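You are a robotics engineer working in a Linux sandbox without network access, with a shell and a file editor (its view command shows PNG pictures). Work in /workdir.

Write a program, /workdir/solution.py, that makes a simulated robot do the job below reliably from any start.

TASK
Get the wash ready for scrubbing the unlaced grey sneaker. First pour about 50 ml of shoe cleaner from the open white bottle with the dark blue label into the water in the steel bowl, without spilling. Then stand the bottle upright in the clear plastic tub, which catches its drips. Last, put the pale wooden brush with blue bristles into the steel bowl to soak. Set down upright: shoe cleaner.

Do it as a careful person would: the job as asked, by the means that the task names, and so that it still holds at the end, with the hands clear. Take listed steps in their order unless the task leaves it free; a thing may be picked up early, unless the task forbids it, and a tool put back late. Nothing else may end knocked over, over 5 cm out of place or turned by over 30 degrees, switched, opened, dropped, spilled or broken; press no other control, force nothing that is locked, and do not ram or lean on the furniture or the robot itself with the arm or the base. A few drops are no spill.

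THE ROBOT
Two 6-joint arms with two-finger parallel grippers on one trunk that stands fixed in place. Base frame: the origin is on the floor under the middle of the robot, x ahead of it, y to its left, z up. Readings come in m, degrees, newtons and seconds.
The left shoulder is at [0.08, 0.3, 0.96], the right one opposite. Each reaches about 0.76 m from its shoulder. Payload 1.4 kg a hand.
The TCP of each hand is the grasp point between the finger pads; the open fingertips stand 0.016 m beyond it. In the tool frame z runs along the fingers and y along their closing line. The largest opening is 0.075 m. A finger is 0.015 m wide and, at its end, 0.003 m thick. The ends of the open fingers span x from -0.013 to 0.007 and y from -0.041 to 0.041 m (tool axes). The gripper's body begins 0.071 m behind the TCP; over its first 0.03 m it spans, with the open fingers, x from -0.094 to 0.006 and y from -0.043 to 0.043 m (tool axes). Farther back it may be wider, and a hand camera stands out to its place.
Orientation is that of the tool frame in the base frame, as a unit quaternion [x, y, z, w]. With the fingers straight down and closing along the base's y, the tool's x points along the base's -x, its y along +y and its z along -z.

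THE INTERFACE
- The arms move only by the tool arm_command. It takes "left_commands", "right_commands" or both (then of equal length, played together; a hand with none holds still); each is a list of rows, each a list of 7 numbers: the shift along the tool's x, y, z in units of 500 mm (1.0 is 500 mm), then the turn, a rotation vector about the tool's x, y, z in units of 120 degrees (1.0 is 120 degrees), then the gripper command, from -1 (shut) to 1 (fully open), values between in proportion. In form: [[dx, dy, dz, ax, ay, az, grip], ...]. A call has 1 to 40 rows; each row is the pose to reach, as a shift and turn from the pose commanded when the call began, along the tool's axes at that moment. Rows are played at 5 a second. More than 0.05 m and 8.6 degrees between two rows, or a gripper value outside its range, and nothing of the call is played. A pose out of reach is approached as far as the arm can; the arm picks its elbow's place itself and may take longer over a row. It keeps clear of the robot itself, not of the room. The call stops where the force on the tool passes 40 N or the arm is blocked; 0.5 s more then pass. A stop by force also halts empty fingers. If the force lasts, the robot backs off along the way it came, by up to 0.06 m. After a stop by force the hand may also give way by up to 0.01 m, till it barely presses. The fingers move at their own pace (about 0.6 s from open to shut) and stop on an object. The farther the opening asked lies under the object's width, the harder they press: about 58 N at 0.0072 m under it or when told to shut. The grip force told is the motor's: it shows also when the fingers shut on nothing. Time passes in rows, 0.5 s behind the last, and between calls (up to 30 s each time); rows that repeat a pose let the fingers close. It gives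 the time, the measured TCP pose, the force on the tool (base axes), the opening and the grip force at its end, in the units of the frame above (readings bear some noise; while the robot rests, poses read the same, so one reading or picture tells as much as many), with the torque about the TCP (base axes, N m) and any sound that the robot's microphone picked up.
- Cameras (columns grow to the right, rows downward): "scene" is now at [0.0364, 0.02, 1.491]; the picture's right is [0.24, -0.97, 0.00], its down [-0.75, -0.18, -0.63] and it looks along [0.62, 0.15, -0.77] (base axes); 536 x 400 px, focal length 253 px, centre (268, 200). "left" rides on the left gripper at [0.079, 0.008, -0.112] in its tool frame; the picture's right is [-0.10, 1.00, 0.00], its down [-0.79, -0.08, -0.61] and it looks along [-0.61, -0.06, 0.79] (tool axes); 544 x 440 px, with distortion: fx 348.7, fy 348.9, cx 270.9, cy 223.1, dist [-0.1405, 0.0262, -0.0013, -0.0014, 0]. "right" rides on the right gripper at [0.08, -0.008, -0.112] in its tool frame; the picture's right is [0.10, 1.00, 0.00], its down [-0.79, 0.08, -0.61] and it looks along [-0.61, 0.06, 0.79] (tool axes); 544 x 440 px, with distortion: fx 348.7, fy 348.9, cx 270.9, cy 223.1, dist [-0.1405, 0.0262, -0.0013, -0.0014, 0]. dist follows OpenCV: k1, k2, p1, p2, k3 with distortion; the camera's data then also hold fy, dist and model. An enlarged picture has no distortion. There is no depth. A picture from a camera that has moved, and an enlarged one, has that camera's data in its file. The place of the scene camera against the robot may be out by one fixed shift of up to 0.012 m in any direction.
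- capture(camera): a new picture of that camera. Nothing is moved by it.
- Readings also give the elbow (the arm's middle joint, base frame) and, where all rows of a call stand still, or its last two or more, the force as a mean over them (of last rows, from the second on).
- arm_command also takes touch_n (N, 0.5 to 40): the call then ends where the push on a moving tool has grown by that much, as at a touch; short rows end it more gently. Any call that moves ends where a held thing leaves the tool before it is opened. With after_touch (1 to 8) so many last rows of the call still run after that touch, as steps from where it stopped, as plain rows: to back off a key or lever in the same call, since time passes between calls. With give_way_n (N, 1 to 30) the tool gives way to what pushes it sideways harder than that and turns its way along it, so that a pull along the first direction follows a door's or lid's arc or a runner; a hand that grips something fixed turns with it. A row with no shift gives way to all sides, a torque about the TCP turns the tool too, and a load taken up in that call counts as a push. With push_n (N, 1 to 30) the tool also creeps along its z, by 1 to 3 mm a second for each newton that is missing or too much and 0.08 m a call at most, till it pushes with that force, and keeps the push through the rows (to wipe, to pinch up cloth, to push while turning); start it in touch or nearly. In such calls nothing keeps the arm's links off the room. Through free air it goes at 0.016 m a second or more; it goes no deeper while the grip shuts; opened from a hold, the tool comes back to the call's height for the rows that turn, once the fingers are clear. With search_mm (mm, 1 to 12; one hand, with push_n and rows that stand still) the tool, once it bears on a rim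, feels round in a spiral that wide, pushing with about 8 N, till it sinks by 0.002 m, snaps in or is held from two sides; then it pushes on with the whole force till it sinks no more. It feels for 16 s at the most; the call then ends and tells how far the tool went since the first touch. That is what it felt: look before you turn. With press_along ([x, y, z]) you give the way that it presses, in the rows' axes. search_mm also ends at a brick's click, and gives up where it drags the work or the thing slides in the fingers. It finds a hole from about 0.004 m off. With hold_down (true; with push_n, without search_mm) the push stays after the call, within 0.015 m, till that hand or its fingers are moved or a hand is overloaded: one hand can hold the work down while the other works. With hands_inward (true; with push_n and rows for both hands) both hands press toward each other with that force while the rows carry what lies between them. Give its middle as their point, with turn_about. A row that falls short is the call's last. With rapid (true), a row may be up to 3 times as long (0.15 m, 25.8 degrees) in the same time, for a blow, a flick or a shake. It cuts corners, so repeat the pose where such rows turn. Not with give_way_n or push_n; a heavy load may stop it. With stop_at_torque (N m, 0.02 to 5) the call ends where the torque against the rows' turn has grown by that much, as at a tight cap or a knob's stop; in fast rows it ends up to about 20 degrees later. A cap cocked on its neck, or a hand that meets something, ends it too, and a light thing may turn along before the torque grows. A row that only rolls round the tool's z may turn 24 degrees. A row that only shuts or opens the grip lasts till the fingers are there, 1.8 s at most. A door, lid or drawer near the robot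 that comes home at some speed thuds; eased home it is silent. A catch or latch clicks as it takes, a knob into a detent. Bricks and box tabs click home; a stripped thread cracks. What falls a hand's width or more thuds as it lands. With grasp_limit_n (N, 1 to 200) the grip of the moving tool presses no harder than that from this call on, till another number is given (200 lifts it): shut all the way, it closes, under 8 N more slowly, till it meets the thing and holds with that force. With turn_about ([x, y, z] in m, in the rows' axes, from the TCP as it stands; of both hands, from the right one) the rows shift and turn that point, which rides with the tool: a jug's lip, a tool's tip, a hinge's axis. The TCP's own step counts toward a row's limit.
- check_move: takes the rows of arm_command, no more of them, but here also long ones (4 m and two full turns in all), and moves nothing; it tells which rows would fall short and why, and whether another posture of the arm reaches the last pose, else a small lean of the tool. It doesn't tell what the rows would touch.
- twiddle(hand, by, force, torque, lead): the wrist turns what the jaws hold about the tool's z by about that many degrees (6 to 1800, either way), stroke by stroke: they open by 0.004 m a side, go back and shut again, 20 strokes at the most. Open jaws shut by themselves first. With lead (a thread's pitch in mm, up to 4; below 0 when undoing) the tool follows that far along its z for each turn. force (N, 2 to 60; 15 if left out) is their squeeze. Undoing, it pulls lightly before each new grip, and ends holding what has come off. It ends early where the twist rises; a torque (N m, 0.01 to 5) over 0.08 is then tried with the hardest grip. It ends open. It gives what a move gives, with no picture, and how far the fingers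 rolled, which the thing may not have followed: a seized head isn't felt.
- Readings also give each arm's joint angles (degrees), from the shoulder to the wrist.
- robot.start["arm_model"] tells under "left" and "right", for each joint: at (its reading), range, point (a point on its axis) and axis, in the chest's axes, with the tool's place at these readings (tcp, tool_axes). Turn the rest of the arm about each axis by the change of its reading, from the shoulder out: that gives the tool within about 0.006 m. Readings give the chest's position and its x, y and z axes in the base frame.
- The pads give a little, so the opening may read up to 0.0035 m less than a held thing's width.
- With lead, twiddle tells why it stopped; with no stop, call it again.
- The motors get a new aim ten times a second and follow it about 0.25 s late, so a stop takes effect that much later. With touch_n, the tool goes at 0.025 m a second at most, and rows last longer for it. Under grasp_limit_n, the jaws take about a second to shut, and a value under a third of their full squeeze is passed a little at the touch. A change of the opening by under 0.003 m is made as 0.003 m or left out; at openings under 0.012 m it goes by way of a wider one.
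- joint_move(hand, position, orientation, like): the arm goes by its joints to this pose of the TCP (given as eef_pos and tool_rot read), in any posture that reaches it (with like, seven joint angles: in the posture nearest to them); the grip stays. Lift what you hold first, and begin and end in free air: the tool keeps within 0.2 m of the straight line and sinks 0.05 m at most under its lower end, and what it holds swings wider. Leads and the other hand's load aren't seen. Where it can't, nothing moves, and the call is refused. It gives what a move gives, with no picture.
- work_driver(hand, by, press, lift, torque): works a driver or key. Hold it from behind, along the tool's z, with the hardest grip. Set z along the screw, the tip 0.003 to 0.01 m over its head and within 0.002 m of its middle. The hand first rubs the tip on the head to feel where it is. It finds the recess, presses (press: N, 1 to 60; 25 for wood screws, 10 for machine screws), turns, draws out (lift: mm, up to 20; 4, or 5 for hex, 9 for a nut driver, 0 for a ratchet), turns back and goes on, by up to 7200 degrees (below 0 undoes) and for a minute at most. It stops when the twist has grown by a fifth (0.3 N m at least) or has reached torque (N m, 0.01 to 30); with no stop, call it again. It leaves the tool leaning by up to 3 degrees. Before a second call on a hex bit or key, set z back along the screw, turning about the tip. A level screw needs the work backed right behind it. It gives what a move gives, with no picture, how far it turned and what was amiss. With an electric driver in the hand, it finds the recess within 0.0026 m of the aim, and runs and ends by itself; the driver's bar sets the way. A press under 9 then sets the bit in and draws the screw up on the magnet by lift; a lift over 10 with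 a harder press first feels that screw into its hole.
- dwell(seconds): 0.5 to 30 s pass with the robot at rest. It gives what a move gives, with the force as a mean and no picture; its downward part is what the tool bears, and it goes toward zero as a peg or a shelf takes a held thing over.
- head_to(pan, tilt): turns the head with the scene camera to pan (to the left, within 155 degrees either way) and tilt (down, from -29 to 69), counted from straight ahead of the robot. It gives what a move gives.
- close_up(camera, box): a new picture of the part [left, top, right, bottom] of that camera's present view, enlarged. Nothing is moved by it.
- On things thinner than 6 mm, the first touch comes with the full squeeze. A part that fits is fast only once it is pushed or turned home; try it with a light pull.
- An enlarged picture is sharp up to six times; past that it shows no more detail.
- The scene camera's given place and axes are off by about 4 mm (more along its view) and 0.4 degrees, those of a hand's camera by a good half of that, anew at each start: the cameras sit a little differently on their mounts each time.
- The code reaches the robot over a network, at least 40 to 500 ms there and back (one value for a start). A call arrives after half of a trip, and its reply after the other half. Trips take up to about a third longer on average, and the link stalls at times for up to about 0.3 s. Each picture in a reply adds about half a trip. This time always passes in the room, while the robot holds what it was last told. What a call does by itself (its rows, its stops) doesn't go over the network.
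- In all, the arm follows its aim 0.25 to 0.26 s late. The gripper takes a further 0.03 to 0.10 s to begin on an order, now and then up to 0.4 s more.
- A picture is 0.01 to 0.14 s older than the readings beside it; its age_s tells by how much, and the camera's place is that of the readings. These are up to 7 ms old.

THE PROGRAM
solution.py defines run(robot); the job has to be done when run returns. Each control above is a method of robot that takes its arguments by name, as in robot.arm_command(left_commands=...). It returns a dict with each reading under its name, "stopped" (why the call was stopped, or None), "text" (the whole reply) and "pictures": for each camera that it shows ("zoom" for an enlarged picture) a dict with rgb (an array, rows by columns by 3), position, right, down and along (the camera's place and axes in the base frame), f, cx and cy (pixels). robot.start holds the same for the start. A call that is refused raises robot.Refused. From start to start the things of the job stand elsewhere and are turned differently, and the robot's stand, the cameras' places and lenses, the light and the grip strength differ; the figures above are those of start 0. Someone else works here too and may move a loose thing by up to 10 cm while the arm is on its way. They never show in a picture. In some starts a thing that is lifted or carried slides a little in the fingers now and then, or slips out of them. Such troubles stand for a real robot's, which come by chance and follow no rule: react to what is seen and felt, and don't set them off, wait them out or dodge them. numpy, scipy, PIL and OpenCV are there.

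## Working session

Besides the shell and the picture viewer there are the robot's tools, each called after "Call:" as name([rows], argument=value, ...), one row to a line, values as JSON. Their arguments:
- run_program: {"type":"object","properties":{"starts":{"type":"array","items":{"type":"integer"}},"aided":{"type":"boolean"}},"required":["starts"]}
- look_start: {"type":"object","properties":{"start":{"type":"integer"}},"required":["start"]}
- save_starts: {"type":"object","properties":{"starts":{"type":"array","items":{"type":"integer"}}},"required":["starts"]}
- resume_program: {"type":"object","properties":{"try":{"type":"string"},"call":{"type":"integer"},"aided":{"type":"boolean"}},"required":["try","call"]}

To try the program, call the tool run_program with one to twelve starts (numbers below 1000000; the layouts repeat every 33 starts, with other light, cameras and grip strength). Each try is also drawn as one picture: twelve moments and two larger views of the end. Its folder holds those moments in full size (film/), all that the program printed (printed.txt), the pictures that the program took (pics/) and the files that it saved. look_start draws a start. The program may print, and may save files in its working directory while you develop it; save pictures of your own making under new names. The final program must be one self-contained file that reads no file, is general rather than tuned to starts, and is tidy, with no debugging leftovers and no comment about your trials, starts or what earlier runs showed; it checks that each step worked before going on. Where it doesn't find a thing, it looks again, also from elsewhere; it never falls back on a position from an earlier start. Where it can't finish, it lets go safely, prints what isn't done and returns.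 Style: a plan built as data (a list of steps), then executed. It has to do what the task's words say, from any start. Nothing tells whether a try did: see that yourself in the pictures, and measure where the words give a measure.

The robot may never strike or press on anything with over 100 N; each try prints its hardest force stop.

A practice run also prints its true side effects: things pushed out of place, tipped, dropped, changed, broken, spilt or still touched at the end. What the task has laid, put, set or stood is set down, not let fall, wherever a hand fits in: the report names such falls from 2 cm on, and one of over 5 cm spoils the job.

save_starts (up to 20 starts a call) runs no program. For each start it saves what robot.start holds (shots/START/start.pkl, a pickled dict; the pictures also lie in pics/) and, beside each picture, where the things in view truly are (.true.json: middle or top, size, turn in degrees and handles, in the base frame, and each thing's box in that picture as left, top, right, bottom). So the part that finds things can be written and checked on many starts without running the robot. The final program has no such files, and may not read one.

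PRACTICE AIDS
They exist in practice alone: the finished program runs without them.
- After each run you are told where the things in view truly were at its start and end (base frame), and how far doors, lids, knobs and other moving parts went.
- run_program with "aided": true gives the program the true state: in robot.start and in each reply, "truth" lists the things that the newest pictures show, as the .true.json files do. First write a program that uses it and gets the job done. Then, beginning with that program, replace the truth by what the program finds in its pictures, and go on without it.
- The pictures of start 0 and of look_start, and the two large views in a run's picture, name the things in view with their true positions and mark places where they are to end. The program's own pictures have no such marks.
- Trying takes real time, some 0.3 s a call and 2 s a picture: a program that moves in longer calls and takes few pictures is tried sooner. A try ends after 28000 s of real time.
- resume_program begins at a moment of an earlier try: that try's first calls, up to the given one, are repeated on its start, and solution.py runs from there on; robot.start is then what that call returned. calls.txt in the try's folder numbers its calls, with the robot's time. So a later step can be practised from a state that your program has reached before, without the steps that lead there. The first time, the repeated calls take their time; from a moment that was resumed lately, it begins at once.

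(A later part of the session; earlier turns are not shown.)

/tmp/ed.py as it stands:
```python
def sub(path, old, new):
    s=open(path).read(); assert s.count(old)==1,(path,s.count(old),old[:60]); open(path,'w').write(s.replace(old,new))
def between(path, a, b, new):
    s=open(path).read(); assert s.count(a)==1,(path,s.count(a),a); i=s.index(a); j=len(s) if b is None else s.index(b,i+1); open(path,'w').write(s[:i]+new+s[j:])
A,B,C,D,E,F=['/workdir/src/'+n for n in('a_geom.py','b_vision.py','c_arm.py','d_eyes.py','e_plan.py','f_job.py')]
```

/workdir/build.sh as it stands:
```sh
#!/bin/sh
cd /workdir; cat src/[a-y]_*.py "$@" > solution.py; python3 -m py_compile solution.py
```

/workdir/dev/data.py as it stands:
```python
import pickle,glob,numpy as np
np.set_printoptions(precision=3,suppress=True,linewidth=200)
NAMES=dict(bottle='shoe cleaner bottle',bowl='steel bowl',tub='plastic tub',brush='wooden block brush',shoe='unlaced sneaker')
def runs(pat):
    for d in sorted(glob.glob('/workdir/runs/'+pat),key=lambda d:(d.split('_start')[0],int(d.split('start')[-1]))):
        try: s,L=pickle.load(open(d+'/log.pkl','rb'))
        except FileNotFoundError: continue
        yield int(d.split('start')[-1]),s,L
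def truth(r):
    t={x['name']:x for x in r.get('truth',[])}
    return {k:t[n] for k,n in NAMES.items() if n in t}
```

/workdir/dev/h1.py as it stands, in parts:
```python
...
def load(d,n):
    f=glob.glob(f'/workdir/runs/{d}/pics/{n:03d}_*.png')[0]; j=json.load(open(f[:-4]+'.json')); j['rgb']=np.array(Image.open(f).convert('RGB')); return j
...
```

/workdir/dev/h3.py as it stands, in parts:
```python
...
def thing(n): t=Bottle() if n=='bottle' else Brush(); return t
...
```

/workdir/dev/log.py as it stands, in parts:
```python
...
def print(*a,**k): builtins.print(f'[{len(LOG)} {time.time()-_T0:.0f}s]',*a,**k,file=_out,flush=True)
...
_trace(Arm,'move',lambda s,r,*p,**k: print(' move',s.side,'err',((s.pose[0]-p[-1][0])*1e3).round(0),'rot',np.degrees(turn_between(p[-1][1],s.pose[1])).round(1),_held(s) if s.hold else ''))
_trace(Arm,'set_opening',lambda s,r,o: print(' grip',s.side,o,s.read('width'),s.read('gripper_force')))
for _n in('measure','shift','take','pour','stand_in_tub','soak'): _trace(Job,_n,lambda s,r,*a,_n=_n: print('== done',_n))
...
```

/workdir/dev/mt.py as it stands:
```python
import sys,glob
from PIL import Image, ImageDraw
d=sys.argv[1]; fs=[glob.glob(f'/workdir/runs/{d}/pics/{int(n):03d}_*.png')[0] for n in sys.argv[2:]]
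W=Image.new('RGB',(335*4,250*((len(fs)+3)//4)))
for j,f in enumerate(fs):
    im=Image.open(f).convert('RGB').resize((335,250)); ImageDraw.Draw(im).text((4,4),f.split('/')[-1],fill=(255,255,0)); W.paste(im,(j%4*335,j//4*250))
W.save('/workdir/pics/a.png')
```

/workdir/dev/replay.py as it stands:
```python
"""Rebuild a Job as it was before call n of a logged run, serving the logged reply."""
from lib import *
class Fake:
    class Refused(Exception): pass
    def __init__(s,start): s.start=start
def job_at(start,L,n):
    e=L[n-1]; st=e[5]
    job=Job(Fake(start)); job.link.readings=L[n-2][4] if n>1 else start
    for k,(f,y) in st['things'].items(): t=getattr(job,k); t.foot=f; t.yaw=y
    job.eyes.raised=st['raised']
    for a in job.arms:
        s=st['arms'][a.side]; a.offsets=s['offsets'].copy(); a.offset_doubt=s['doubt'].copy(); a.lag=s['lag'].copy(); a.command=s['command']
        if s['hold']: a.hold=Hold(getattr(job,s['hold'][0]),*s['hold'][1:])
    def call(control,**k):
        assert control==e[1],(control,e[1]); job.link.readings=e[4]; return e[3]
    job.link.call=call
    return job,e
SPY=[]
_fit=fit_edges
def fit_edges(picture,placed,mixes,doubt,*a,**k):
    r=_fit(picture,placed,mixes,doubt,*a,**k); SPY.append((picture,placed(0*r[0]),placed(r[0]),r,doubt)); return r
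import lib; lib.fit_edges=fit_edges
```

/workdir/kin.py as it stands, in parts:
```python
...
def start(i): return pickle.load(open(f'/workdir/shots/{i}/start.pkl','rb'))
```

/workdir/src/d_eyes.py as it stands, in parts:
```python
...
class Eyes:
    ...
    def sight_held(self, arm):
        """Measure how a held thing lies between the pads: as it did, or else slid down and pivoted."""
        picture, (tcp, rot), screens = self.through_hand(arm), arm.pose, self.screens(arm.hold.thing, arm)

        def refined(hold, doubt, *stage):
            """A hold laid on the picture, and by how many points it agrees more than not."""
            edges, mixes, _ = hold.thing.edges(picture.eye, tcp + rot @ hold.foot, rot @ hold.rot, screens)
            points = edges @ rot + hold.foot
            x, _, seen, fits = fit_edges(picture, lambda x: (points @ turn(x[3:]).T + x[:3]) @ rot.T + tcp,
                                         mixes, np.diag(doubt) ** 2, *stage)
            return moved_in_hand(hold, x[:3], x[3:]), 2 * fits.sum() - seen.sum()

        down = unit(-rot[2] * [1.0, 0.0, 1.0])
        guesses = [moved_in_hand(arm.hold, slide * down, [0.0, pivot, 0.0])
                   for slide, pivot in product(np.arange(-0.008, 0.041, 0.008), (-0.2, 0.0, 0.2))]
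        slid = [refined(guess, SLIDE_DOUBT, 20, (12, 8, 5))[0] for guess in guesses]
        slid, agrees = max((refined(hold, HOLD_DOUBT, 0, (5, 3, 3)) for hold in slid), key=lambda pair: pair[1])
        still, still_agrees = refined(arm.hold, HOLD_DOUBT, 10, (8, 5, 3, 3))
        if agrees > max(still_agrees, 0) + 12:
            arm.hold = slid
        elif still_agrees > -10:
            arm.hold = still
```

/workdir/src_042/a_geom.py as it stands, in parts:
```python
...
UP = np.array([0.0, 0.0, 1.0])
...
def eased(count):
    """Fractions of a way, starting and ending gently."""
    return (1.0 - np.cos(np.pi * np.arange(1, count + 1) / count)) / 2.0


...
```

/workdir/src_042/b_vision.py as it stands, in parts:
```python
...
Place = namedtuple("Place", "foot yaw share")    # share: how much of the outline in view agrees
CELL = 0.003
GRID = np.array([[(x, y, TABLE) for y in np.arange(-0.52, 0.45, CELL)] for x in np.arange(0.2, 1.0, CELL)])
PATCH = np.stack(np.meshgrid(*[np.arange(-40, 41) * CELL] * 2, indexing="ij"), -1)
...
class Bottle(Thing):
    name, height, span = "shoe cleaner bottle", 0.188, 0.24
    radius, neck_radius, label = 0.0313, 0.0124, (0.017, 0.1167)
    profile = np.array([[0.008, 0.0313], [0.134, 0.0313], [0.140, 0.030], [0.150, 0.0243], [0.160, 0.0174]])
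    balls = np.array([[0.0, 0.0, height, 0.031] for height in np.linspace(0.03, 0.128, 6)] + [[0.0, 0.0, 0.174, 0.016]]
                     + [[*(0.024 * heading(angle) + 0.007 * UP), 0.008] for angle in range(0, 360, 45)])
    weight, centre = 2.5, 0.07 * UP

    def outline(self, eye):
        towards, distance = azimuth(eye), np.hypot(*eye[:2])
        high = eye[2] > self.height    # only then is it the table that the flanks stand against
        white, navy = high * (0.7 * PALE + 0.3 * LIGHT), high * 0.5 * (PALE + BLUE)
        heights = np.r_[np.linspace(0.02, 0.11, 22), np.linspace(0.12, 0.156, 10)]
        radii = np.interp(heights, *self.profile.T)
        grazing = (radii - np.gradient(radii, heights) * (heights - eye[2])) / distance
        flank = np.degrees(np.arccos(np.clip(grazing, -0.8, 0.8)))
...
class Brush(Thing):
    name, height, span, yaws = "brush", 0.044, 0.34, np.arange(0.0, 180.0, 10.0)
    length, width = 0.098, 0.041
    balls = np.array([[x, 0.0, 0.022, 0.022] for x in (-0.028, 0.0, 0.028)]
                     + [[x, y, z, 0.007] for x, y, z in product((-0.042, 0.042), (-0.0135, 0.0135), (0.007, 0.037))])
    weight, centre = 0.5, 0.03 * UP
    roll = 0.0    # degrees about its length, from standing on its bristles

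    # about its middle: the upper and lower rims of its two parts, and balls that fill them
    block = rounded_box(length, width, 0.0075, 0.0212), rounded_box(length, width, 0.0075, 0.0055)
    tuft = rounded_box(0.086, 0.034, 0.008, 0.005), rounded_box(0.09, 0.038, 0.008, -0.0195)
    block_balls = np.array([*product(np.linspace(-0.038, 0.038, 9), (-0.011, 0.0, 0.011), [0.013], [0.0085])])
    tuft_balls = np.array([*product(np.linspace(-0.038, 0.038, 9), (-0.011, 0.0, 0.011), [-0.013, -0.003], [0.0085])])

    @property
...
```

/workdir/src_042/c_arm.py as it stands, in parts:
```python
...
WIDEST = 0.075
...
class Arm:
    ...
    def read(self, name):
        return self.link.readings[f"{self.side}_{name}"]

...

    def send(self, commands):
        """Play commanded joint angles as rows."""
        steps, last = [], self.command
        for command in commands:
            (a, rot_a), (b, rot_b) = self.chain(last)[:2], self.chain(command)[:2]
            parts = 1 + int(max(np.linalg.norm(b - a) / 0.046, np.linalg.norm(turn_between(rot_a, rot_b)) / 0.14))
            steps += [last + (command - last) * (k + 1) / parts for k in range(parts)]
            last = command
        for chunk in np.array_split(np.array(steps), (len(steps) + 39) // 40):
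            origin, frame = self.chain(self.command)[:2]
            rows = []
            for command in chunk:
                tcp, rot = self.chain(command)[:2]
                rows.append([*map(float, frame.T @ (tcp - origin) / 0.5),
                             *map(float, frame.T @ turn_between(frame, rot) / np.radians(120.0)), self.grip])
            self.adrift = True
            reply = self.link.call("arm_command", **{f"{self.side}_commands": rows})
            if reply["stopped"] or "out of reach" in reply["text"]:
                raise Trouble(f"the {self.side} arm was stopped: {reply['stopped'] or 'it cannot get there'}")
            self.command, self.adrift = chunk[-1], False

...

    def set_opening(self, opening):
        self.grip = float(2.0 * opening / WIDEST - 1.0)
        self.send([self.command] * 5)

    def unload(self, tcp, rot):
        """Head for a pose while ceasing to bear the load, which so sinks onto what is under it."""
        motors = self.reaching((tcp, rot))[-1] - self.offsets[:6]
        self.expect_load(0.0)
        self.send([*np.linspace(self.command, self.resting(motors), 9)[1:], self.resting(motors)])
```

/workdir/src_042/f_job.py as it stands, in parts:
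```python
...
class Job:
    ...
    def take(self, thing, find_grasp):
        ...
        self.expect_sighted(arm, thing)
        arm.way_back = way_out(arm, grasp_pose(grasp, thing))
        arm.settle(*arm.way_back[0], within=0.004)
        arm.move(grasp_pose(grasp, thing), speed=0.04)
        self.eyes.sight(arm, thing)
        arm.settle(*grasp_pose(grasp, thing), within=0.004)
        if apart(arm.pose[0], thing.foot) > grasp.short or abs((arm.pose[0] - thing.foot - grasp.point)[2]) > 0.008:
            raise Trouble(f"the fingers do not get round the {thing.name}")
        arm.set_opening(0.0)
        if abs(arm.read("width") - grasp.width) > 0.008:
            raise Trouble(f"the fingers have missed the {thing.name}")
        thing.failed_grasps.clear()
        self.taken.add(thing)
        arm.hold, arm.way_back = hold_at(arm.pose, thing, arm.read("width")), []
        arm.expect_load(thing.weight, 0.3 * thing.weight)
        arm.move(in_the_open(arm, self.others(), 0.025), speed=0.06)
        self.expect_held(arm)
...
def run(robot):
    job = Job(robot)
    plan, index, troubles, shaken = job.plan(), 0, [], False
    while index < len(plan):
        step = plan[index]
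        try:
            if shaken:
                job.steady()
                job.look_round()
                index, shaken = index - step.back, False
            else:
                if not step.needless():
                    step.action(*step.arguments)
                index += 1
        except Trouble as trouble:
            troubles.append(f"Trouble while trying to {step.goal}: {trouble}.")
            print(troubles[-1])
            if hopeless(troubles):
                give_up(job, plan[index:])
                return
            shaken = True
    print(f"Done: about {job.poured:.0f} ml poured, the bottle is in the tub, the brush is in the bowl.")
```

View /workdir/pics/a.png

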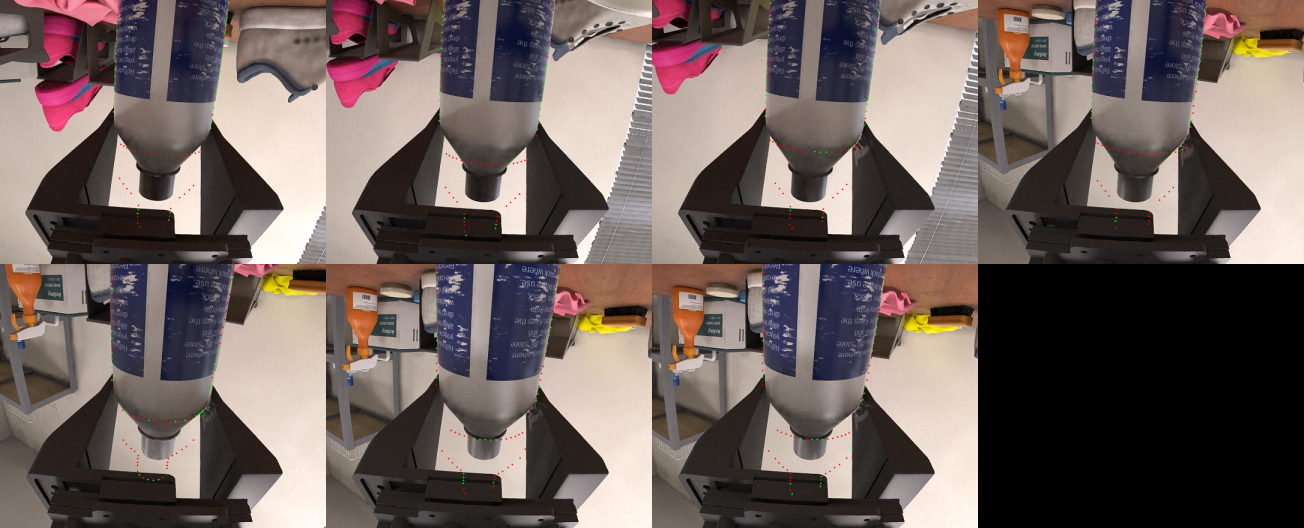

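```bash
cd /workdir/dev; python h4.py 0
```

```text
   foot [129.9  -1.1  45.7] along 137.7 pitch 19.5 [(59, 68), (59, 68), (57, 67), (57, 67)] still -18
   foot [130.   -1.2  45.6] along 137.8 pitch 19.9 [(63, 70), (56, 67), (51, 64), (50, 64)] still 51
   foot [136.1  -3.9  19.6] along 137.6 pitch 8.8 [(45, 62), (36, 57), (-5, 35), (-9, 33)] still -19
025_start19 foot [104.9   0.1  37.5] along 111.4 pitch 20.0
   foot [103.6   0.   39.6] along 110.8 pitch 20.7 [(16, 45), (13, 43), (12, 43), (10, 42)] still -19
025_start21 foot [102.5  -0.3  39. ] along 109.7 pitch 20.2
   foot [102.8  -0.9  41.8] along 110.9 pitch 21.3 [(13, 44), (9, 41), (3, 39), (2, 39)] still -15
025_start29 foot [25.6  0.3 22.6] along 34.1 pitch 40.4
   foot [39.2  0.1 20.9] along 44.4 pitch 26.4 [(24, 52), (12, 46), (-4, 21), (-5, 19)] still -2
021_start6 foot [13.2 -3.4 26. ] along 28.7 pitch 51.5
   foot [ 5.6 -3.4 16.7] along 16.9 pitch 51.5 [(-4, 25), (-5, 24), (-7, 11), (-11, 19)] still -32
021_start18 foot [16.9 -6.  29.3] along 34.3 pitch 60.0
   foot [10.9 -6.  18.8] along 22.5 pitch 60.0 [(-9, 20), (-18, 15), (-21, 17), (-21, 13)] still -36
```

View /workdir/pics/a.png

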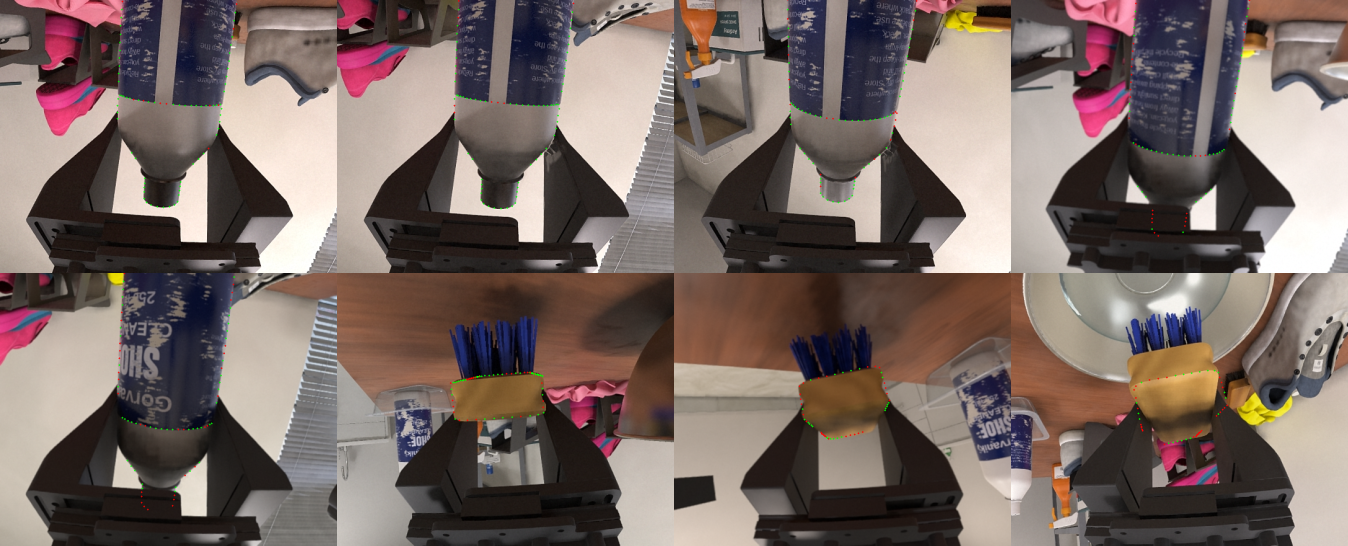

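```bash
cd /workdir && python3 - <<'E'
exec(open('/tmp/ed.py').read())
sub(D,"if agrees > max(still_agrees, 0) + 12:","if agrees > max(still_agrees + 15, 0):")
E
python dev/mt.py 042_start2015 140 142 145 149 150 156 157 162; for n in 142 145 149; do python3 -c "
import json;d=json.load(open('runs/042_start2015/pics/${n}_left.json'));print(d['position'],d['along'],d['right'])"; done
```

```text
[0.4783, 0.0848, 0.9472] [-0.1791, -0.7267, -0.6632] [0.9715, -0.2367, -0.003]
[0.4782, 0.0691, 0.8818] [-0.1742, -0.7336, -0.6569] [0.9711, -0.2385, 0.0088]
[0.4785, 0.0692, 0.9068] [-0.1751, -0.7325, -0.6579] [0.9711, -0.2387, 0.0075]
```

View /workdir/pics/a.png

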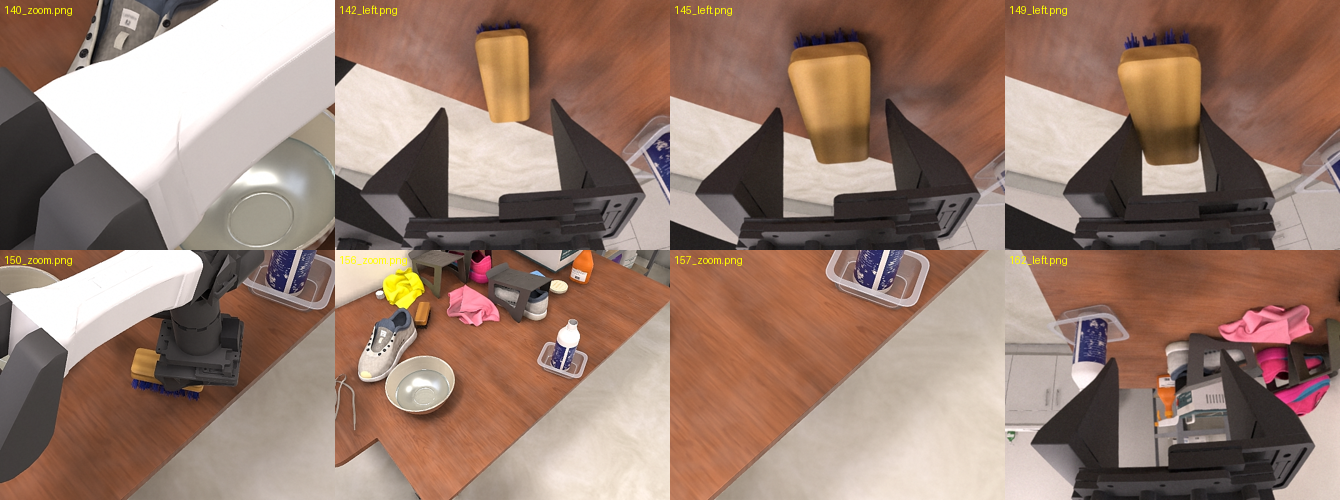

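```bash
cd /workdir && cat > dev/s6.py <<'E'


def run(robot):
    print(robot.start["text"][:900])
    for _ in range(2):
        r = robot.capture(camera="left")
        print([(t["name"], t["centre"]) for t in r.get("truth", []) if "brush" in t["name"]])
    robot.capture(camera="scene")
E
./build.sh dev/s6.py
```

```text
(no output)
```

Call:
resume_program(try="042_start2015", call=124, aided=true)

```text
start 2015: the program ran to its end; ended at 261 s after 3 calls; force stops 0; side effects: scrub brush on the floor; scrub brush was dropped, not set down; picture: runs/044_start2015/film.png
truly, at the start (base frame, m): shoe cleaner bottle middle [0.665, 0.08, 0.844], turned 119.0 degrees; steel bowl middle [0.515, 0.2, 0.793], turned -120.0 degrees; plastic tub middle [0.658, -0.215, 0.77], turned 67.0 degrees; wooden block brush middle [0.461, -0.027, 0.772], turned 81.0 degrees; shoelace middle [0.501, 0.479, 0.752]; unlaced sneaker middle [0.684, 0.35, 0.814], turned 157.0 degrees
truly, at the end (base frame, m): shoe cleaner bottle middle [0.661, -0.213, 0.848], turned 84.0 degrees; steel bowl middle [0.515, 0.2, 0.793], turned -120.0 degrees; plastic tub middle [0.658, -0.215, 0.77], turned 67.0 degrees; wooden block brush middle [0.504, 0.162, 0.02], turned -9.0 degrees
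time: 259.7
left_eef_pos: [0.4475, -0.0187, 0.8787]
left_tool_rot: [0.75, 0.654, -0.077, 0.063]
left_force: [-8.2, 5.5, -1.9]
left_wrist_torque: [-0.01, 0.0, -0.03]
left_width: 0.0
left_gripper_force: 32.8
left_joint angles: [40.4, 60.9, 0.0, 34.7, 78.5, 80.2, -56.8]
left_elbow: [0.2509, 0.1382, 1.088]
right_eef_pos: [0.3157, -0.4074, 0.9697]
right_tool_rot: [0.207, 0.978, 0.004, 0.003]
right_force: [-1.2, -0.8, -0.9]
right_wrist_torque: [0.0, -0.03, 0.04]
right_width: 0.075
right_gripper_force: 0.0
right_joint angles: [-23.2, 10.6, 0.0, 95.3, 73.9, 89.5, 0.7]
right_elbow: [0.1231, -0.327, 1.2202]
left joints allow a turn about the tool's z of: [60.0, -10.0]
chest position: [-0.0001, -0.0, 0.9598]
chest axes: [[1.0, 0.0, 0.0], [0.0, 1.0, 0.0], [0.0, 0.0, 1.0]]
head pan, tilt: [3.0, 50.1]
heard: thud
stopped in row 9 (left hand): the held thing left the tool; the commanded pose is now the
[('wooden block brush', [0.364, 0.17, 0.082])]
[('wooden block brush', [0.502, 0.159, 0.023])]
```

```bash
cd /workdir && cat > dev/h5.py <<'E'
from data import *
for d in sorted(glob.glob('/workdir/runs/0*/log.pkl')):
    try: start,L=pickle.load(open(d,'rb'))
    except Exception: continue
    for i,e in enumerate(L):
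        if len(e)>3 and isinstance(e[3],dict) and e[3].get('stopped') and 'left the tool' in e[3]['stopped']:
            side='left' if '(left' in e[3]['stopped'] else 'right'; r=e[3]; h=e[5]['arms'][side]['hold'] if len(e)>5 and e[5] else None
            if not h: continue
            prev=L[i-1][4]
            after=next((truth(x[3])[h[0]] for x in L[i+2:] if h[0] in truth(x[3])),None)
            print(d.split('/')[-2],e[0],h[0],round(h[3],3),r['stopped'][:18],'from',prev[side+'_eef_pos'],'at',r[side+'_eef_pos'],'w',r[side+'_width'],'F',prev[side+'_gripper_force'],r.get('heard'),'after',after and (after['centre'],after.get('tilt')))
E
cd dev; python h5.py; grep -l "left the tool" ../runs/0{2[6-9],3,4}*/printed.txt | while read f; do echo $f $(grep "left the tool" $f | sed 's/Trouble while trying to //; s/: the .* arm was stopped: stopped in//; s/ (.*//' | tr '\n' ';'); done
```

```text
013_start1 27 bottle 0.025 stopped in row 8 ( from [0.7884, 0.1005, 0.9519] at [0.79, 0.1006, 1.0098] w 0.0 F 52.5 None after ([0.786, 0.112, 0.844], 0)
013_start31 46 bottle 0.06 stopped in row 6 ( from [0.6816, -0.0286, 0.8818] at [0.6851, -0.0192, 0.9545] w 0.0 F 58.1 None after ([0.674, -0.027, 0.844], 0)
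013_start7 26 bottle 0.024 stopped in row 6 ( from [0.7847, -0.0914, 0.9487] at [0.7874, -0.0903, 1.0154] w 0.0 F 56.7 None after ([0.785, -0.093, 0.844], 0)
019_start1 30 bottle 0.024 stopped in row 6 ( from [0.7858, 0.0995, 0.9588] at [0.7812, 0.1017, 1.0222] w 0.0 F 53.9 None after ([0.791, 0.113, 0.844], 0)
019_start26 46 bottle 0.06 stopped in row 8 ( from [0.688, -0.0235, 0.886] at [0.6986, -0.0165, 0.946] w 0.0236 F 58.0 None after ([0.703, -0.032, 0.844], 0)
019_start31 25 bottle 0.024 stopped in row 6 ( from [0.7635, 0.029, 0.9297] at [0.761, 0.0297, 0.9627] w 0.0 F 57.5 None after ([0.765, 0.027, 0.844], 0)
019_start6 32 bottle 0.059 stopped in row 8 ( from [0.7101, 0.0707, 0.8884] at [0.655, 0.1269, 0.9881] w 0.0 F 52.6 None after ([0.694, 0.085, 0.844], 0)
019_start6 130 brush 0.042 stopped in row 6 ( from [0.5588, -0.1052, 0.8284] at [0.5554, -0.0976, 0.8766] w 0.0 F 52.6 None after ([0.558, -0.08, 0.77], 85)
021_start13 25 bottle 0.024 stopped in row 5 ( from [0.7368, 0.1815, 0.9429] at [0.7438, 0.1798, 0.9889] w 0.0 F 60.4 None after ([0.731, 0.181, 0.844], 0)
021_start13 40 bottle 0.024 stopped in row 5 ( from [0.7335, 0.1826, 0.9419] at [0.7406, 0.1818, 0.9935] w 0.0 F 60.0 None after ([0.726, 0.181, 0.844], 0)
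021_start17 27 bottle 0.061 stopped in row 7 ( from [0.6792, 0.1266, 0.8776] at [0.6826, 0.13, 0.9328] w 0.0232 F 59.0 None after ([0.677, 0.119, 0.844], 0)
021_start17 42 bottle 0.061 stopped in row 8 ( from [0.6785, 0.1241, 0.8777] at [0.6826, 0.1269, 0.9314] w 0.0231 F 59.1 None after ([0.675, 0.115, 0.844], 0)
021_start2 32 bottle 0.061 stopped in row 7 ( from [0.6684, 0.0767, 0.8748] at [0.6389, 0.1, 0.9588] w 0.0 F 51.1 None after ([0.659, 0.075, 0.844], 0)
021_start2 49 bottle 0.061 stopped in row 7 ( from [0.6608, 0.0722, 0.8544] at [0.6711, 0.0774, 0.9168] w 0.0235 F 51.0 None after ([0.655, 0.072, 0.844], 0)
021_start22 129 brush 0.04 stopped in row 5 ( from [0.4351, -0.1194, 0.8256] at [0.4349, -0.1178, 0.8907] w 0.0 F 55.4 None after ([0.447, -0.11, 0.772], 0)
021_start6 30 bottle 0.059 stopped in row 6 ( from [0.7124, 0.0734, 0.8697] at [0.716, 0.0741, 0.9246] w 0.0232 F 53.3 None after ([0.702, 0.073, 0.844], 0)
021_start6 44 bottle 0.06 stopped in row 7 ( from [0.7048, 0.071, 0.8635] at [0.7072, 0.0709, 0.9159] w 0.0341 F 52.7 None after ([0.699, 0.067, 0.844], 0)
021_start6 61 bottle 0.061 stopped in row 8 ( from [0.7034, 0.0667, 0.8666] at [0.7101, 0.0693, 0.9232] w 0.0232 F 52.9 None after ([0.692, 0.072, 0.844], 0)
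025_start26 26 bottle 0.024 stopped in row 8 ( from [0.7508, 0.0334, 0.9375] at [0.7519, 0.0329, 0.9784] w 0.0 F 57.9 None after ([0.745, 0.038, 0.844], 0)
025_start26 40 bottle 0.024 stopped in row 5 ( from [0.7461, 0.0344, 0.9351] at [0.751, 0.032, 0.9905] w 0.0 F 57.8 None after ([0.746, 0.037, 0.844], 0)
025_start28 165 brush 0.04 stopped in row 6 ( from [0.4375, -0.0312, 0.8047] at [0.4393, -0.0334, 0.8905] w 0.0 F 51.9 None after ([0.458, -0.037, 0.772], 0)
../runs/028_start107/printed.txt pour the cleaner into the bowl row 9;
../runs/028_start113/printed.txt pour the cleaner into the bowl row 5;
../runs/028_start130/printed.txt put the brush into the bowl row 12;
../runs/029_start126/printed.txt take the bottle row 6;
../runs/030_start211/printed.txt pour the cleaner into the bowl row 7;put the brush into the bowl row 8;
../runs/030_start213/printed.txt take the bottle row 7;
../runs/030_start219/printed.txt pour the cleaner into the bowl row 13;put the brush into the bowl row 8;
../runs/031_start227/printed.txt bring the bottle within reach row 10;
../runs/037_start1011/printed.txt pour the cleaner into the bowl row 7;
../runs/037_start1020/printed.txt pour the cleaner into the bowl row 5;
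../runs/038_start2006/printed.txt bring the bottle within reach row 7;
../runs/042_start2015/printed.txt put the brush into the bowl row 9;
../runs/042_start2020/printed.txt bring the bottle within reach row 5;bring the bottle within reach row 7;
../runs/044_start2015/printed.txt stopped in row 9;
```

```bash
cd /workdir && cat dev/r11.py | head -50; cat dev/nopour.py; cat dev/drop.py
```

```text
from replay import *
import sys,glob
# distance between commanded and read TCP after each dip
for name,s,L in runs(sys.argv[1]):
    class R: start=s
    class K: robot=R; readings=s
    arm=Arm(K,'right'); out=[]
    for i,e in enumerate(L[:-1]):
        if e[1]=='arm_command' and L[i+1][1]=='close_up' and e[5]['arms']['right']['hold'] and e[5]['arms']['right']['hold'][0]=='bottle':
            cmd=L[i+1][5]['arms']['right']['command']; rd=np.radians(e[4]['right_joint angles'])[JOINTS]
            a,ra=arm.chain(cmd)[:2]; b,rb=arm.chain(rd)[:2]
            out.append(f"{np.linalg.norm(a-b)*1e3:.0f}/{np.degrees(np.linalg.norm(turn_between(ra,rb))):.1f}")
    print(name,' '.join(out[:16]))
def _dry(self,arm,leaning,amount):
    print('water',self.calm_water(None)); arm.send(leaning-np.radians([2,4,6,8,8,8])[:,None]*ROLL); self.poured=50.0
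Job.dose=_dry

_rng=np.random.default_rng()
def _drop(self,lift,roll):
    arm=self.carrier(self.brush)
    room=cv2.distanceTransform(cv2.medianBlur(np.uint8(self.eyes.bare),3),cv2.DIST_L2,5)*CELL
    pl=free_places(self.eyes.bare,self.brush,self.others())
    pl=[p for p in pl if apart(p,self.left.base)<0.56]
    place=max(pl,key=lambda p: room[tuple(np.round((p-GRID[0,0])[:2]/CELL).astype(int))])
    now=arm.pose; self.carry(arm,(at_height(place,TABLE+0.036+lift),now[1]))
    tcp,rot=arm.pose; ax=arm.held_pose(arm.joints)[1][:,0]
    for k in (1,-1,0.7,-0.7,0.4,0):
        goal=(tcp,turn(np.radians(roll*k)*ax)@rot)
        if arm.path_through([arm.pose,goal],arm.joints) and arm.clearance([arm.solve(*goal,arm.joints)],self.others(),arm.hold)>0.01: break
    arm.move(goal); print('drop roll',roll*k)
    arm.set_opening(WIDEST); self.leave(arm); self.steady(); self.look_round()
    print('after drop',self.brush.roll,self.brush.foot,self.brush.yaw,TRUTH.get('brush'))
_plan=Job.plan
def _p(self):
    p=_plan(self); out=p[:3]
    for lift,roll in ((0.05,35),(0.09,50),(0.07,-45)):
        out+=p[-3:-1]+[Step('drop',_drop,(self,lift,roll),2)]
    return out+p[-3:]
Job.plan=_p
_lr=Job.look_round
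def _look(self):
    self.poured=50; _lr(self)
Job.look_round=_look
```

```bash
cd /workdir && python3 - <<'E'
exec(open('/tmp/ed.py').read())
sub(C,'''    def send(self, commands):
''','''    def send(self, commands, **options):
''')
sub(C,'''**{f"{self.side}_commands": rows})''','''**{f"{self.side}_commands": rows}, **options)''')
sub(C,'''    def set_opening(self, opening):
        self.grip = float(2.0 * opening / WIDEST - 1.0)
        self.send([self.command] * 5)
''','''    def shut(self, squeeze):
        self.grip = -1.0
        self.send([self.command] * 7, grasp_limit_n=squeeze)

    def open(self):
        self.grip = 1.0
        self.send([self.command] * 5, grasp_limit_n=FULL_SQUEEZE)
''')
s=open(F).read().replace("arm.set_opening(WIDEST)","arm.open()").replace("arm.set_opening(0.0)","arm.shut(thing.squeeze)"); open(F,'w').write(s)
sub(B,"    weight, centre = 2.5, 0.07 * UP\n","    weight, centre, squeeze = 2.5, 0.07 * UP, FULL_SQUEEZE\n")
sub(B,"    weight, centre = 0.5, 0.03 * UP\n","    weight, centre, squeeze = 0.5, 0.03 * UP, 12.0\n")
sub(B,"CELL = 0.003\n","FULL_SQUEEZE = 200.0    # N; no limit\nCELL = 0.003\n")
E
sed -i "s/_trace(Arm,'set_opening',lambda s,r,o: print(' grip',s.side,o,/_trace(Arm,'shut',lambda s,r,o: print(' grip',s.side,o,/" dev/log.py
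cat > dev/s7.py <<'E'


def run(robot):
    up = Rotation.from_quat(robot.start["left_tool_rot"]).as_matrix().T @ UP
    def show(tag, r):
        c = robot.capture(camera="scene")
        print(tag, r["time"], r["stopped"], r["left_eef_pos"], r["left_width"], r["left_gripper_force"], [(t["centre"], t.get("tilt")) for t in c.get("truth", []) if "wooden" in t["name"]])
    show("shut", robot.arm_command(left_commands=[[0, 0, 0, 0, 0, 0, -1]] * 7, grasp_limit_n=LIMIT))
    show("lift", robot.arm_command(left_commands=[[*map(float, up * 0.03 * p / 0.5), 0, 0, 0, -1] for p in [*eased(4), 1, 1, 1]]))
    show("carry", robot.arm_command(left_commands=[[*map(float, (up * 0.08) * p / 0.5), 0, 0, 0, -1] for p in [0, 0, *eased(6), 1, 1, 1, 1, 1, 1]]))
    show("wait", robot.dwell(seconds=2))
LIMIT = 200
E
./build.sh dev/s7.py
```

```text
(no output)
```

Call:
resume_program(try="042_start2015", call=119, aided=true)

```text
start 2015: the program ran to its end; ended at 262 s after 8 calls; force stops 0; side effects: scrub brush was dropped, not set down; wooden block brush was let fall 7 cm into its place; picture: runs/045_start2015/film.png
truly, at the start (base frame, m): shoe cleaner bottle middle [0.665, 0.08, 0.844], turned 119.0 degrees; steel bowl middle [0.515, 0.2, 0.793], turned -120.0 degrees; plastic tub middle [0.658, -0.215, 0.77], turned 67.0 degrees; wooden block brush middle [0.461, -0.027, 0.772], turned 81.0 degrees; shoelace middle [0.501, 0.479, 0.752]; unlaced sneaker middle [0.684, 0.35, 0.814], turned 157.0 degrees
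truly, at the end (base frame, m): shoe cleaner bottle middle [0.661, -0.213, 0.848], turned 84.0 degrees; steel bowl middle [0.515, 0.2, 0.793], turned -120.0 degrees; plastic tub middle [0.658, -0.215, 0.77], turned 67.0 degrees; wooden block brush middle [0.44, -0.094, 0.772], turned 57.0 degrees
shut 252.6 None [0.456, -0.0282, 0.7857] 0.0403 50.8 [([0.457, -0.026, 0.772], 0)]
lift 255.2 None [0.455, -0.0269, 0.8088] 0.0403 51.2 [([0.456, -0.025, 0.795], 1)]
carry 257.9 stopped in row 7 (left hand): the held thing left the tool; the commanded pose is now the measured one [0.4561, -0.0282, 0.8697] 0.0 32.8 [([0.44, -0.094, 0.772], 0)]
wait 261.0 None [0.4567, -0.0286, 0.871] 0.0 32.8 [([0.44, -0.094, 0.772], 0)]
```

```bash
cd /workdir && sed -i 's/^LIMIT = .*/LIMIT = 12/' dev/s7.py && ./build.sh dev/s7.py
```

```text
(no output)
```

Call:
resume_program(try="042_start2015", call=119, aided=true)

```text
start 2015: the program ran to its end; ended at 263 s after 8 calls; force stops 0; side effects: scrub brush is still touched; picture: runs/046_start2015/film.png
truly, at the start (base frame, m): shoe cleaner bottle middle [0.665, 0.08, 0.844], turned 119.0 degrees; steel bowl middle [0.515, 0.2, 0.793], turned -120.0 degrees; plastic tub middle [0.658, -0.215, 0.77], turned 67.0 degrees; wooden block brush middle [0.461, -0.027, 0.772], turned 81.0 degrees; shoelace middle [0.501, 0.479, 0.752]; unlaced sneaker middle [0.684, 0.35, 0.814], turned 157.0 degrees
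truly, at the end (base frame, m): shoe cleaner bottle middle [0.661, -0.213, 0.848], turned 84.0 degrees; steel bowl middle [0.515, 0.2, 0.793], turned -120.0 degrees; plastic tub middle [0.658, -0.215, 0.77], turned 67.0 degrees; wooden block brush middle [0.458, -0.027, 0.858], turned 80.0 degrees
shut 254.4 None [0.4557, -0.028, 0.7859] 0.0409 9.1 [([0.457, -0.026, 0.772], 0)]
lift 257.0 None [0.4539, -0.0268, 0.8067] 0.0409 9.1 [([0.456, -0.025, 0.792], 1)]
carry 259.4 None [0.4562, -0.0284, 0.8714] 0.0409 9.4 [([0.458, -0.027, 0.858], 1)]
wait 262.5 None [0.4562, -0.0284, 0.8712] 0.0409 9.2 [([0.458, -0.027, 0.858], 1)]
```

```bash
cd /workdir && cat > dev/s7.py <<'E'


def run(robot):
    up = Rotation.from_quat(robot.start["left_tool_rot"]).as_matrix().T @ UP
    def show(tag, r):
        c = robot.capture(camera="scene")
        print(tag, r["time"], r["stopped"], r["left_eef_pos"], r["left_width"], r["left_gripper_force"], [(t["centre"], t.get("tilt")) for t in c.get("truth", []) if "wooden" in t["name"]])
        return r["stopped"]
    for limit in LIMITS:
        show("shut", robot.arm_command(left_commands=[[0, 0, 0, 0, 0, 0, -1]] * 5, grasp_limit_n=limit))
        if show("lift", robot.arm_command(left_commands=[[*map(float, up * 0.03 * p / 0.5), 0, 0, 0, -1] for p in [*eased(4), 1, 1, 1]])): break
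        if show("carry", robot.arm_command(left_commands=[[*map(float, (up * 0.08) * p / 0.5), 0, 0, 0, -1] for p in [0, 0, *eased(6), 1, 1, 1, 1, 1, 1]])): break
        if show("down", robot.arm_command(left_commands=[[*map(float, (up * -0.11) * p / 0.5), 0, 0, 0, -1] for p in [0, 0, *eased(10), 1, 1]])): break
        robot.arm_command(left_commands=[[0, 0, 0, 0, 0, 0, 1]] * 5, grasp_limit_n=200)
    show("wait", robot.dwell(seconds=2))
LIMITS = [15, 15, 15, 15, 15, 15]
E
./build.sh dev/s7.py
```

```text
(no output)
```

Call:
resume_program(try="042_start2015", call=119, aided=true)

```text
start 2015: the program ran to its end; ended at 355 s after 56 calls; force stops 0; side effects: none; picture: runs/047_start2015/film.png
truly, at the start (base frame, m): shoe cleaner bottle middle [0.665, 0.08, 0.844], turned 119.0 degrees; steel bowl middle [0.515, 0.2, 0.793], turned -120.0 degrees; plastic tub middle [0.658, -0.215, 0.77], turned 67.0 degrees; wooden block brush middle [0.461, -0.027, 0.772], turned 81.0 degrees; shoelace middle [0.501, 0.479, 0.752]; unlaced sneaker middle [0.684, 0.35, 0.814], turned 157.0 degrees
truly, at the end (base frame, m): shoe cleaner bottle middle [0.661, -0.213, 0.848], turned 84.0 degrees; steel bowl middle [0.515, 0.2, 0.793], turned -120.0 degrees; plastic tub middle [0.658, -0.215, 0.77], turned 67.0 degrees; wooden block brush middle [0.456, -0.03, 0.772], turned 81.0 degrees; unlaced sneaker middle [0.684, 0.35, 0.814], turned 157.0 degrees
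shut 254.0 None [0.4557, -0.028, 0.7859] 0.0409 9.1 [([0.457, -0.026, 0.772], 0)]
lift 256.6 None [0.4541, -0.0267, 0.8065] 0.0409 9.1 [([0.456, -0.025, 0.792], 1)]
carry 258.9 None [0.4553, -0.0278, 0.868] 0.0409 9.3 [([0.458, -0.027, 0.855], 0)]
down 263.4 None [0.4531, -0.0276, 0.7757] 0.0405 14.4 [([0.455, -0.025, 0.772], 0)]
shut 270.5 None [0.4529, -0.027, 0.7753] 0.0407 10.6 [([0.455, -0.023, 0.772], 0)]
lift 273.1 None [0.4522, -0.0262, 0.7825] 0.0407 10.2 [([0.454, -0.023, 0.779], 1)]
carry 277.0 None [0.4544, -0.0278, 0.8713] 0.0407 10.4 [([0.457, -0.025, 0.868], 1)]
down 281.0 None [0.4569, -0.0306, 0.7739] 0.0405 9.7 [([0.459, -0.027, 0.772], 0)]
shut 287.6 None [0.451, -0.0279, 0.7675] 0.0395 13.8 [([0.452, -0.026, 0.772], 0)]
lift 290.2 None [0.4496, -0.026, 0.7773] 0.0395 13.3 [([0.451, -0.024, 0.781], 1)]
carry 294.2 None [0.454, -0.029, 0.8697] 0.0395 13.9 [([0.455, -0.028, 0.874], 1)]
down 298.2 None [0.4542, -0.0308, 0.7679] 0.0395 14.2 [([0.455, -0.028, 0.772], 1)]
shut 304.8 None [0.454, -0.0303, 0.768] 0.0395 14.3 [([0.455, -0.028, 0.772], 0)]
lift 307.3 None [0.4503, -0.0262, 0.7782] 0.0395 15.0 [([0.451, -0.024, 0.781], 2)]
carry 311.3 None [0.453, -0.0288, 0.8706] 0.0395 14.9 [([0.454, -0.027, 0.874], 0)]
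down 315.3 None [0.4554, -0.0309, 0.7678] 0.0395 14.4 [([0.456, -0.029, 0.772], 0)]
shut 321.9 None [0.4597, -0.0309, 0.7683] 0.0397 11.2 [([0.461, -0.029, 0.772], 0)]
lift 324.4 None [0.4502, -0.0224, 0.7725] 0.0397 11.2 [([0.452, -0.021, 0.775], 3)]
carry 328.4 None [0.4547, -0.0275, 0.8692] 0.0407 15.8 [([0.457, -0.03, 0.842], 17)]
down 332.4 None [0.4563, -0.0302, 0.7938] 0.0409 17.0 [([0.458, -0.029, 0.772], 0)]
shut 339.1 None [0.4527, -0.0276, 0.7677] 0.0395 14.0 [([0.454, -0.028, 0.772], 0)]
lift 341.8 None [0.4494, -0.0243, 0.7752] 0.0395 13.7 [([0.45, -0.025, 0.778], 1)]
carry 345.7 None [0.454, -0.0282, 0.8714] 0.0395 13.6 [([0.455, -0.029, 0.875], 1)]
down 349.7 None [0.4556, -0.0298, 0.7678] 0.0395 14.0 [([0.456, -0.03, 0.772], 1)]
wait 354.8 None [0.4687, -0.0334, 0.7703] 0.0745 0.1 [([0.456, -0.03, 0.772], 0)]
```

```bash
cd /workdir && cat > dev/s7.py <<'E'


def run(robot):
    R = Rotation.from_quat(robot.start["left_tool_rot"]).as_matrix()
    def truth():
        return next(t for t in robot.capture(camera="left").get("truth", []) if "wooden" in t["name"])
    def go(d, n, g, hold=3):
        return robot.arm_command(left_commands=[[*map(float, R.T @ d * p / 0.5), 0, 0, 0, g] for p in [*eased(n)] + [1] * hold])
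    t0 = truth(); rel = np.array(robot.start["left_eef_pos"]) - t0["centre"]; r = robot.start
    for limit in LIMITS:
        t = truth()
        if abs((t["yaw"] - t0["yaw"] + 90) % 180 - 90) > 15 or t.get("tilt", 0) > 10: print("turned", t); break
        goal = t["centre"] + rel
        if r["left_eef_pos"][2] > 0.83: r = go((goal - r["left_eef_pos"]) * [1, 1, 0], 4, 1)
        for _ in range(3):
            if np.linalg.norm(goal - r["left_eef_pos"]) > 0.003: r = go(goal - r["left_eef_pos"], 6, 1)
        t = truth(); z = r["left_eef_pos"][2]
        robot.arm_command(left_commands=[[0, 0, 0, 0, 0, 0, -1]] * 5, grasp_limit_n=limit)
        r = go(0.03 * UP, 4, -1)
        if not r["stopped"]: r = go(0.08 * UP, 6, -1, 6)
        robot.dwell(seconds=1); u = truth()
        print(limit, "z", z, "F", r["left_gripper_force"], (r["stopped"] or "")[:18], "rise", round(r["left_eef_pos"][2] - z, 3), "moved", (np.subtract(u["centre"], t["centre"]) * 1e3).round(), u.get("tilt"), u["yaw"] - t["yaw"])
        if not r["stopped"]: r = go(-(u["centre"][2] - 0.773) * UP, 10, -1)
        r = robot.arm_command(left_commands=[[0, 0, 0, 0, 0, 0, 1]] * 5, grasp_limit_n=200)
LIMITS = [12] * 24
E
./build.sh dev/s7.py
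```

```text
(no output)
```

Call:
resume_program(try="042_start2015", call=119, aided=true)

```text
start 2015: the program ran to its end; ended at 331 s after 43 calls; force stops 0; side effects: scrub brush was dropped, not set down; picture: runs/048_start2015/film.png
truly, at the start (base frame, m): shoe cleaner bottle middle [0.665, 0.08, 0.844], turned 119.0 degrees; steel bowl middle [0.515, 0.2, 0.793], turned -120.0 degrees; plastic tub middle [0.658, -0.215, 0.77], turned 67.0 degrees; wooden block brush middle [0.461, -0.027, 0.772], turned 81.0 degrees; shoelace middle [0.501, 0.479, 0.752]; unlaced sneaker middle [0.684, 0.35, 0.814], turned 157.0 degrees
truly, at the end (base frame, m): shoe cleaner bottle middle [0.661, -0.213, 0.848], turned 84.0 degrees; steel bowl middle [0.515, 0.2, 0.793], turned -120.0 degrees; plastic tub middle [0.658, -0.215, 0.77], turned 67.0 degrees
12 z 0.7871 F 9.3  rise 0.084 moved [-3.  0. 81.] 4 0.0
12 z 0.7861 F 10.0  rise 0.096 moved [ 0. -1. 89.] 1 0.0
12 z 0.7902 F 10.4  rise 0.1 moved [-3.  1. 93.] 0 0.0
12 z 0.7896 F 0.6 stopped in row 8 ( rise 0.101 moved [-305. -150. -706.] 85 67.0
turned {'name': 'wooden block brush', 'centre': [0.15, -0.172, 0.066], 'size': [0.098, 0.041, 0.044], 'yaw': 146.0, 'tilt': 85, 'foot_top_z': [0.044, 0.088]}
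```

```bash
cd /workdir && python3 - <<'E'
exec(open('/tmp/ed.py').read())
sub(C,'''    def send(self, commands, **options):
''','''    def send(self, commands):
''')
sub(C,'''**{f"{self.side}_commands": rows}, **options)''','''**{f"{self.side}_commands": rows})''')
between(C,"    def shut(self","    def unload(",'''    def set_opening(self, opening):
        self.grip = float(2.0 * opening / WIDEST - 1.0)
        self.send([self.command] * 5)

''')
s=open(F).read().replace("arm.open()","arm.set_opening(WIDEST)").replace("arm.shut(thing.squeeze)","arm.set_opening(0.0)"); open(F,'w').write(s)
sub(B,"    weight, centre, squeeze = 2.5, 0.07 * UP, FULL_SQUEEZE\n","    weight, centre = 2.5, 0.07 * UP\n")
sub(B,"    weight, centre, squeeze = 0.5, 0.03 * UP, 12.0\n","    weight, centre = 0.5, 0.03 * UP\n")
sub(B,"FULL_SQUEEZE = 200.0    # N; no limit\n","")
E
sed -i "s/_trace(Arm,'shut',/_trace(Arm,'set_opening',/" dev/log.py; diff -r src_042 src | grep -c '^[<>]'
sed -i 's/^LIMITS = .*/LIMITS = [200] * 20/; s/- t0\["centre"\]; r = robot.start/- t0["centre"] - 0.01 * UP; r = robot.start/' dev/s7.py && ./build.sh dev/s7.py
```

```text
41
```

Call:
resume_program(try="042_start2015", call=119, aided=true)

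```text
start 2015: the program ran to its end; ended at 476 s after 128 calls; force stops 0; side effects: scrub brush on the floor; scrub brush was dropped, not set down; picture: runs/049_start2015/film.png
truly, at the start (base frame, m): shoe cleaner bottle middle [0.665, 0.08, 0.844], turned 119.0 degrees; steel bowl middle [0.515, 0.2, 0.793], turned -120.0 degrees; plastic tub middle [0.658, -0.215, 0.77], turned 67.0 degrees; wooden block brush middle [0.461, -0.027, 0.772], turned 81.0 degrees; shoelace middle [0.501, 0.479, 0.752]; unlaced sneaker middle [0.684, 0.35, 0.814], turned 157.0 degrees
truly, at the end (base frame, m): shoe cleaner bottle middle [0.661, -0.213, 0.848], turned 84.0 degrees; steel bowl middle [0.515, 0.2, 0.793], turned -120.0 degrees; plastic tub middle [0.658, -0.215, 0.77], turned 67.0 degrees; wooden block brush middle [0.354, -0.242, 0.022], turned -2.0 degrees
200 z 0.7795 F 50.7  rise 0.095 moved [-4.  2. 98.] 0 -1.0
200 z 0.7753 F 50.9  rise 0.106 moved [ -1.   0. 107.] 0 0.0
200 z 0.7765 F 50.8  rise 0.108 moved [ -4.   0. 107.] 3 0.0
200 z 0.7769 F 50.7  rise 0.109 moved [ -2.   0. 113.] 1 -1.0
200 z 0.7786 F 50.5  rise 0.114 moved [ -4.   1. 115.] 0 0.0
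200 z 0.7769 F 51.0  rise 0.104 moved [ -4.   0. 109.] 0 2.0
200 z 0.7776 F 50.6  rise 0.109 moved [ -2.  -1. 109.] 0 1.0
200 z 0.775 F 30.1 stopped in row 6 ( rise 0.097 moved [  0. -29.   0.] 0 5.0
200 z 0.7793 F 50.6  rise 0.056 moved [-5.  1. 60.] 0 -3.0
200 z 0.7845 F 51.1  rise 0.061 moved [ 0. -1. 61.] 1 0.0
200 z 0.7765 F 49.8  rise 0.091 moved [-3.  0. 88.] 1 -1.0
200 z 0.7751 F 38.8 stopped in row 6 ( rise 0.111 moved [ -77. -187. -750.] 0 -75.0
turned {'name': 'wooden block brush', 'centre': [0.354, -0.242, 0.022], 'size': [0.098, 0.041, 0.044], 'yaw': -2.0, 'tilt': 0, 'foot_top_z': [0.0, 0.044]}
```

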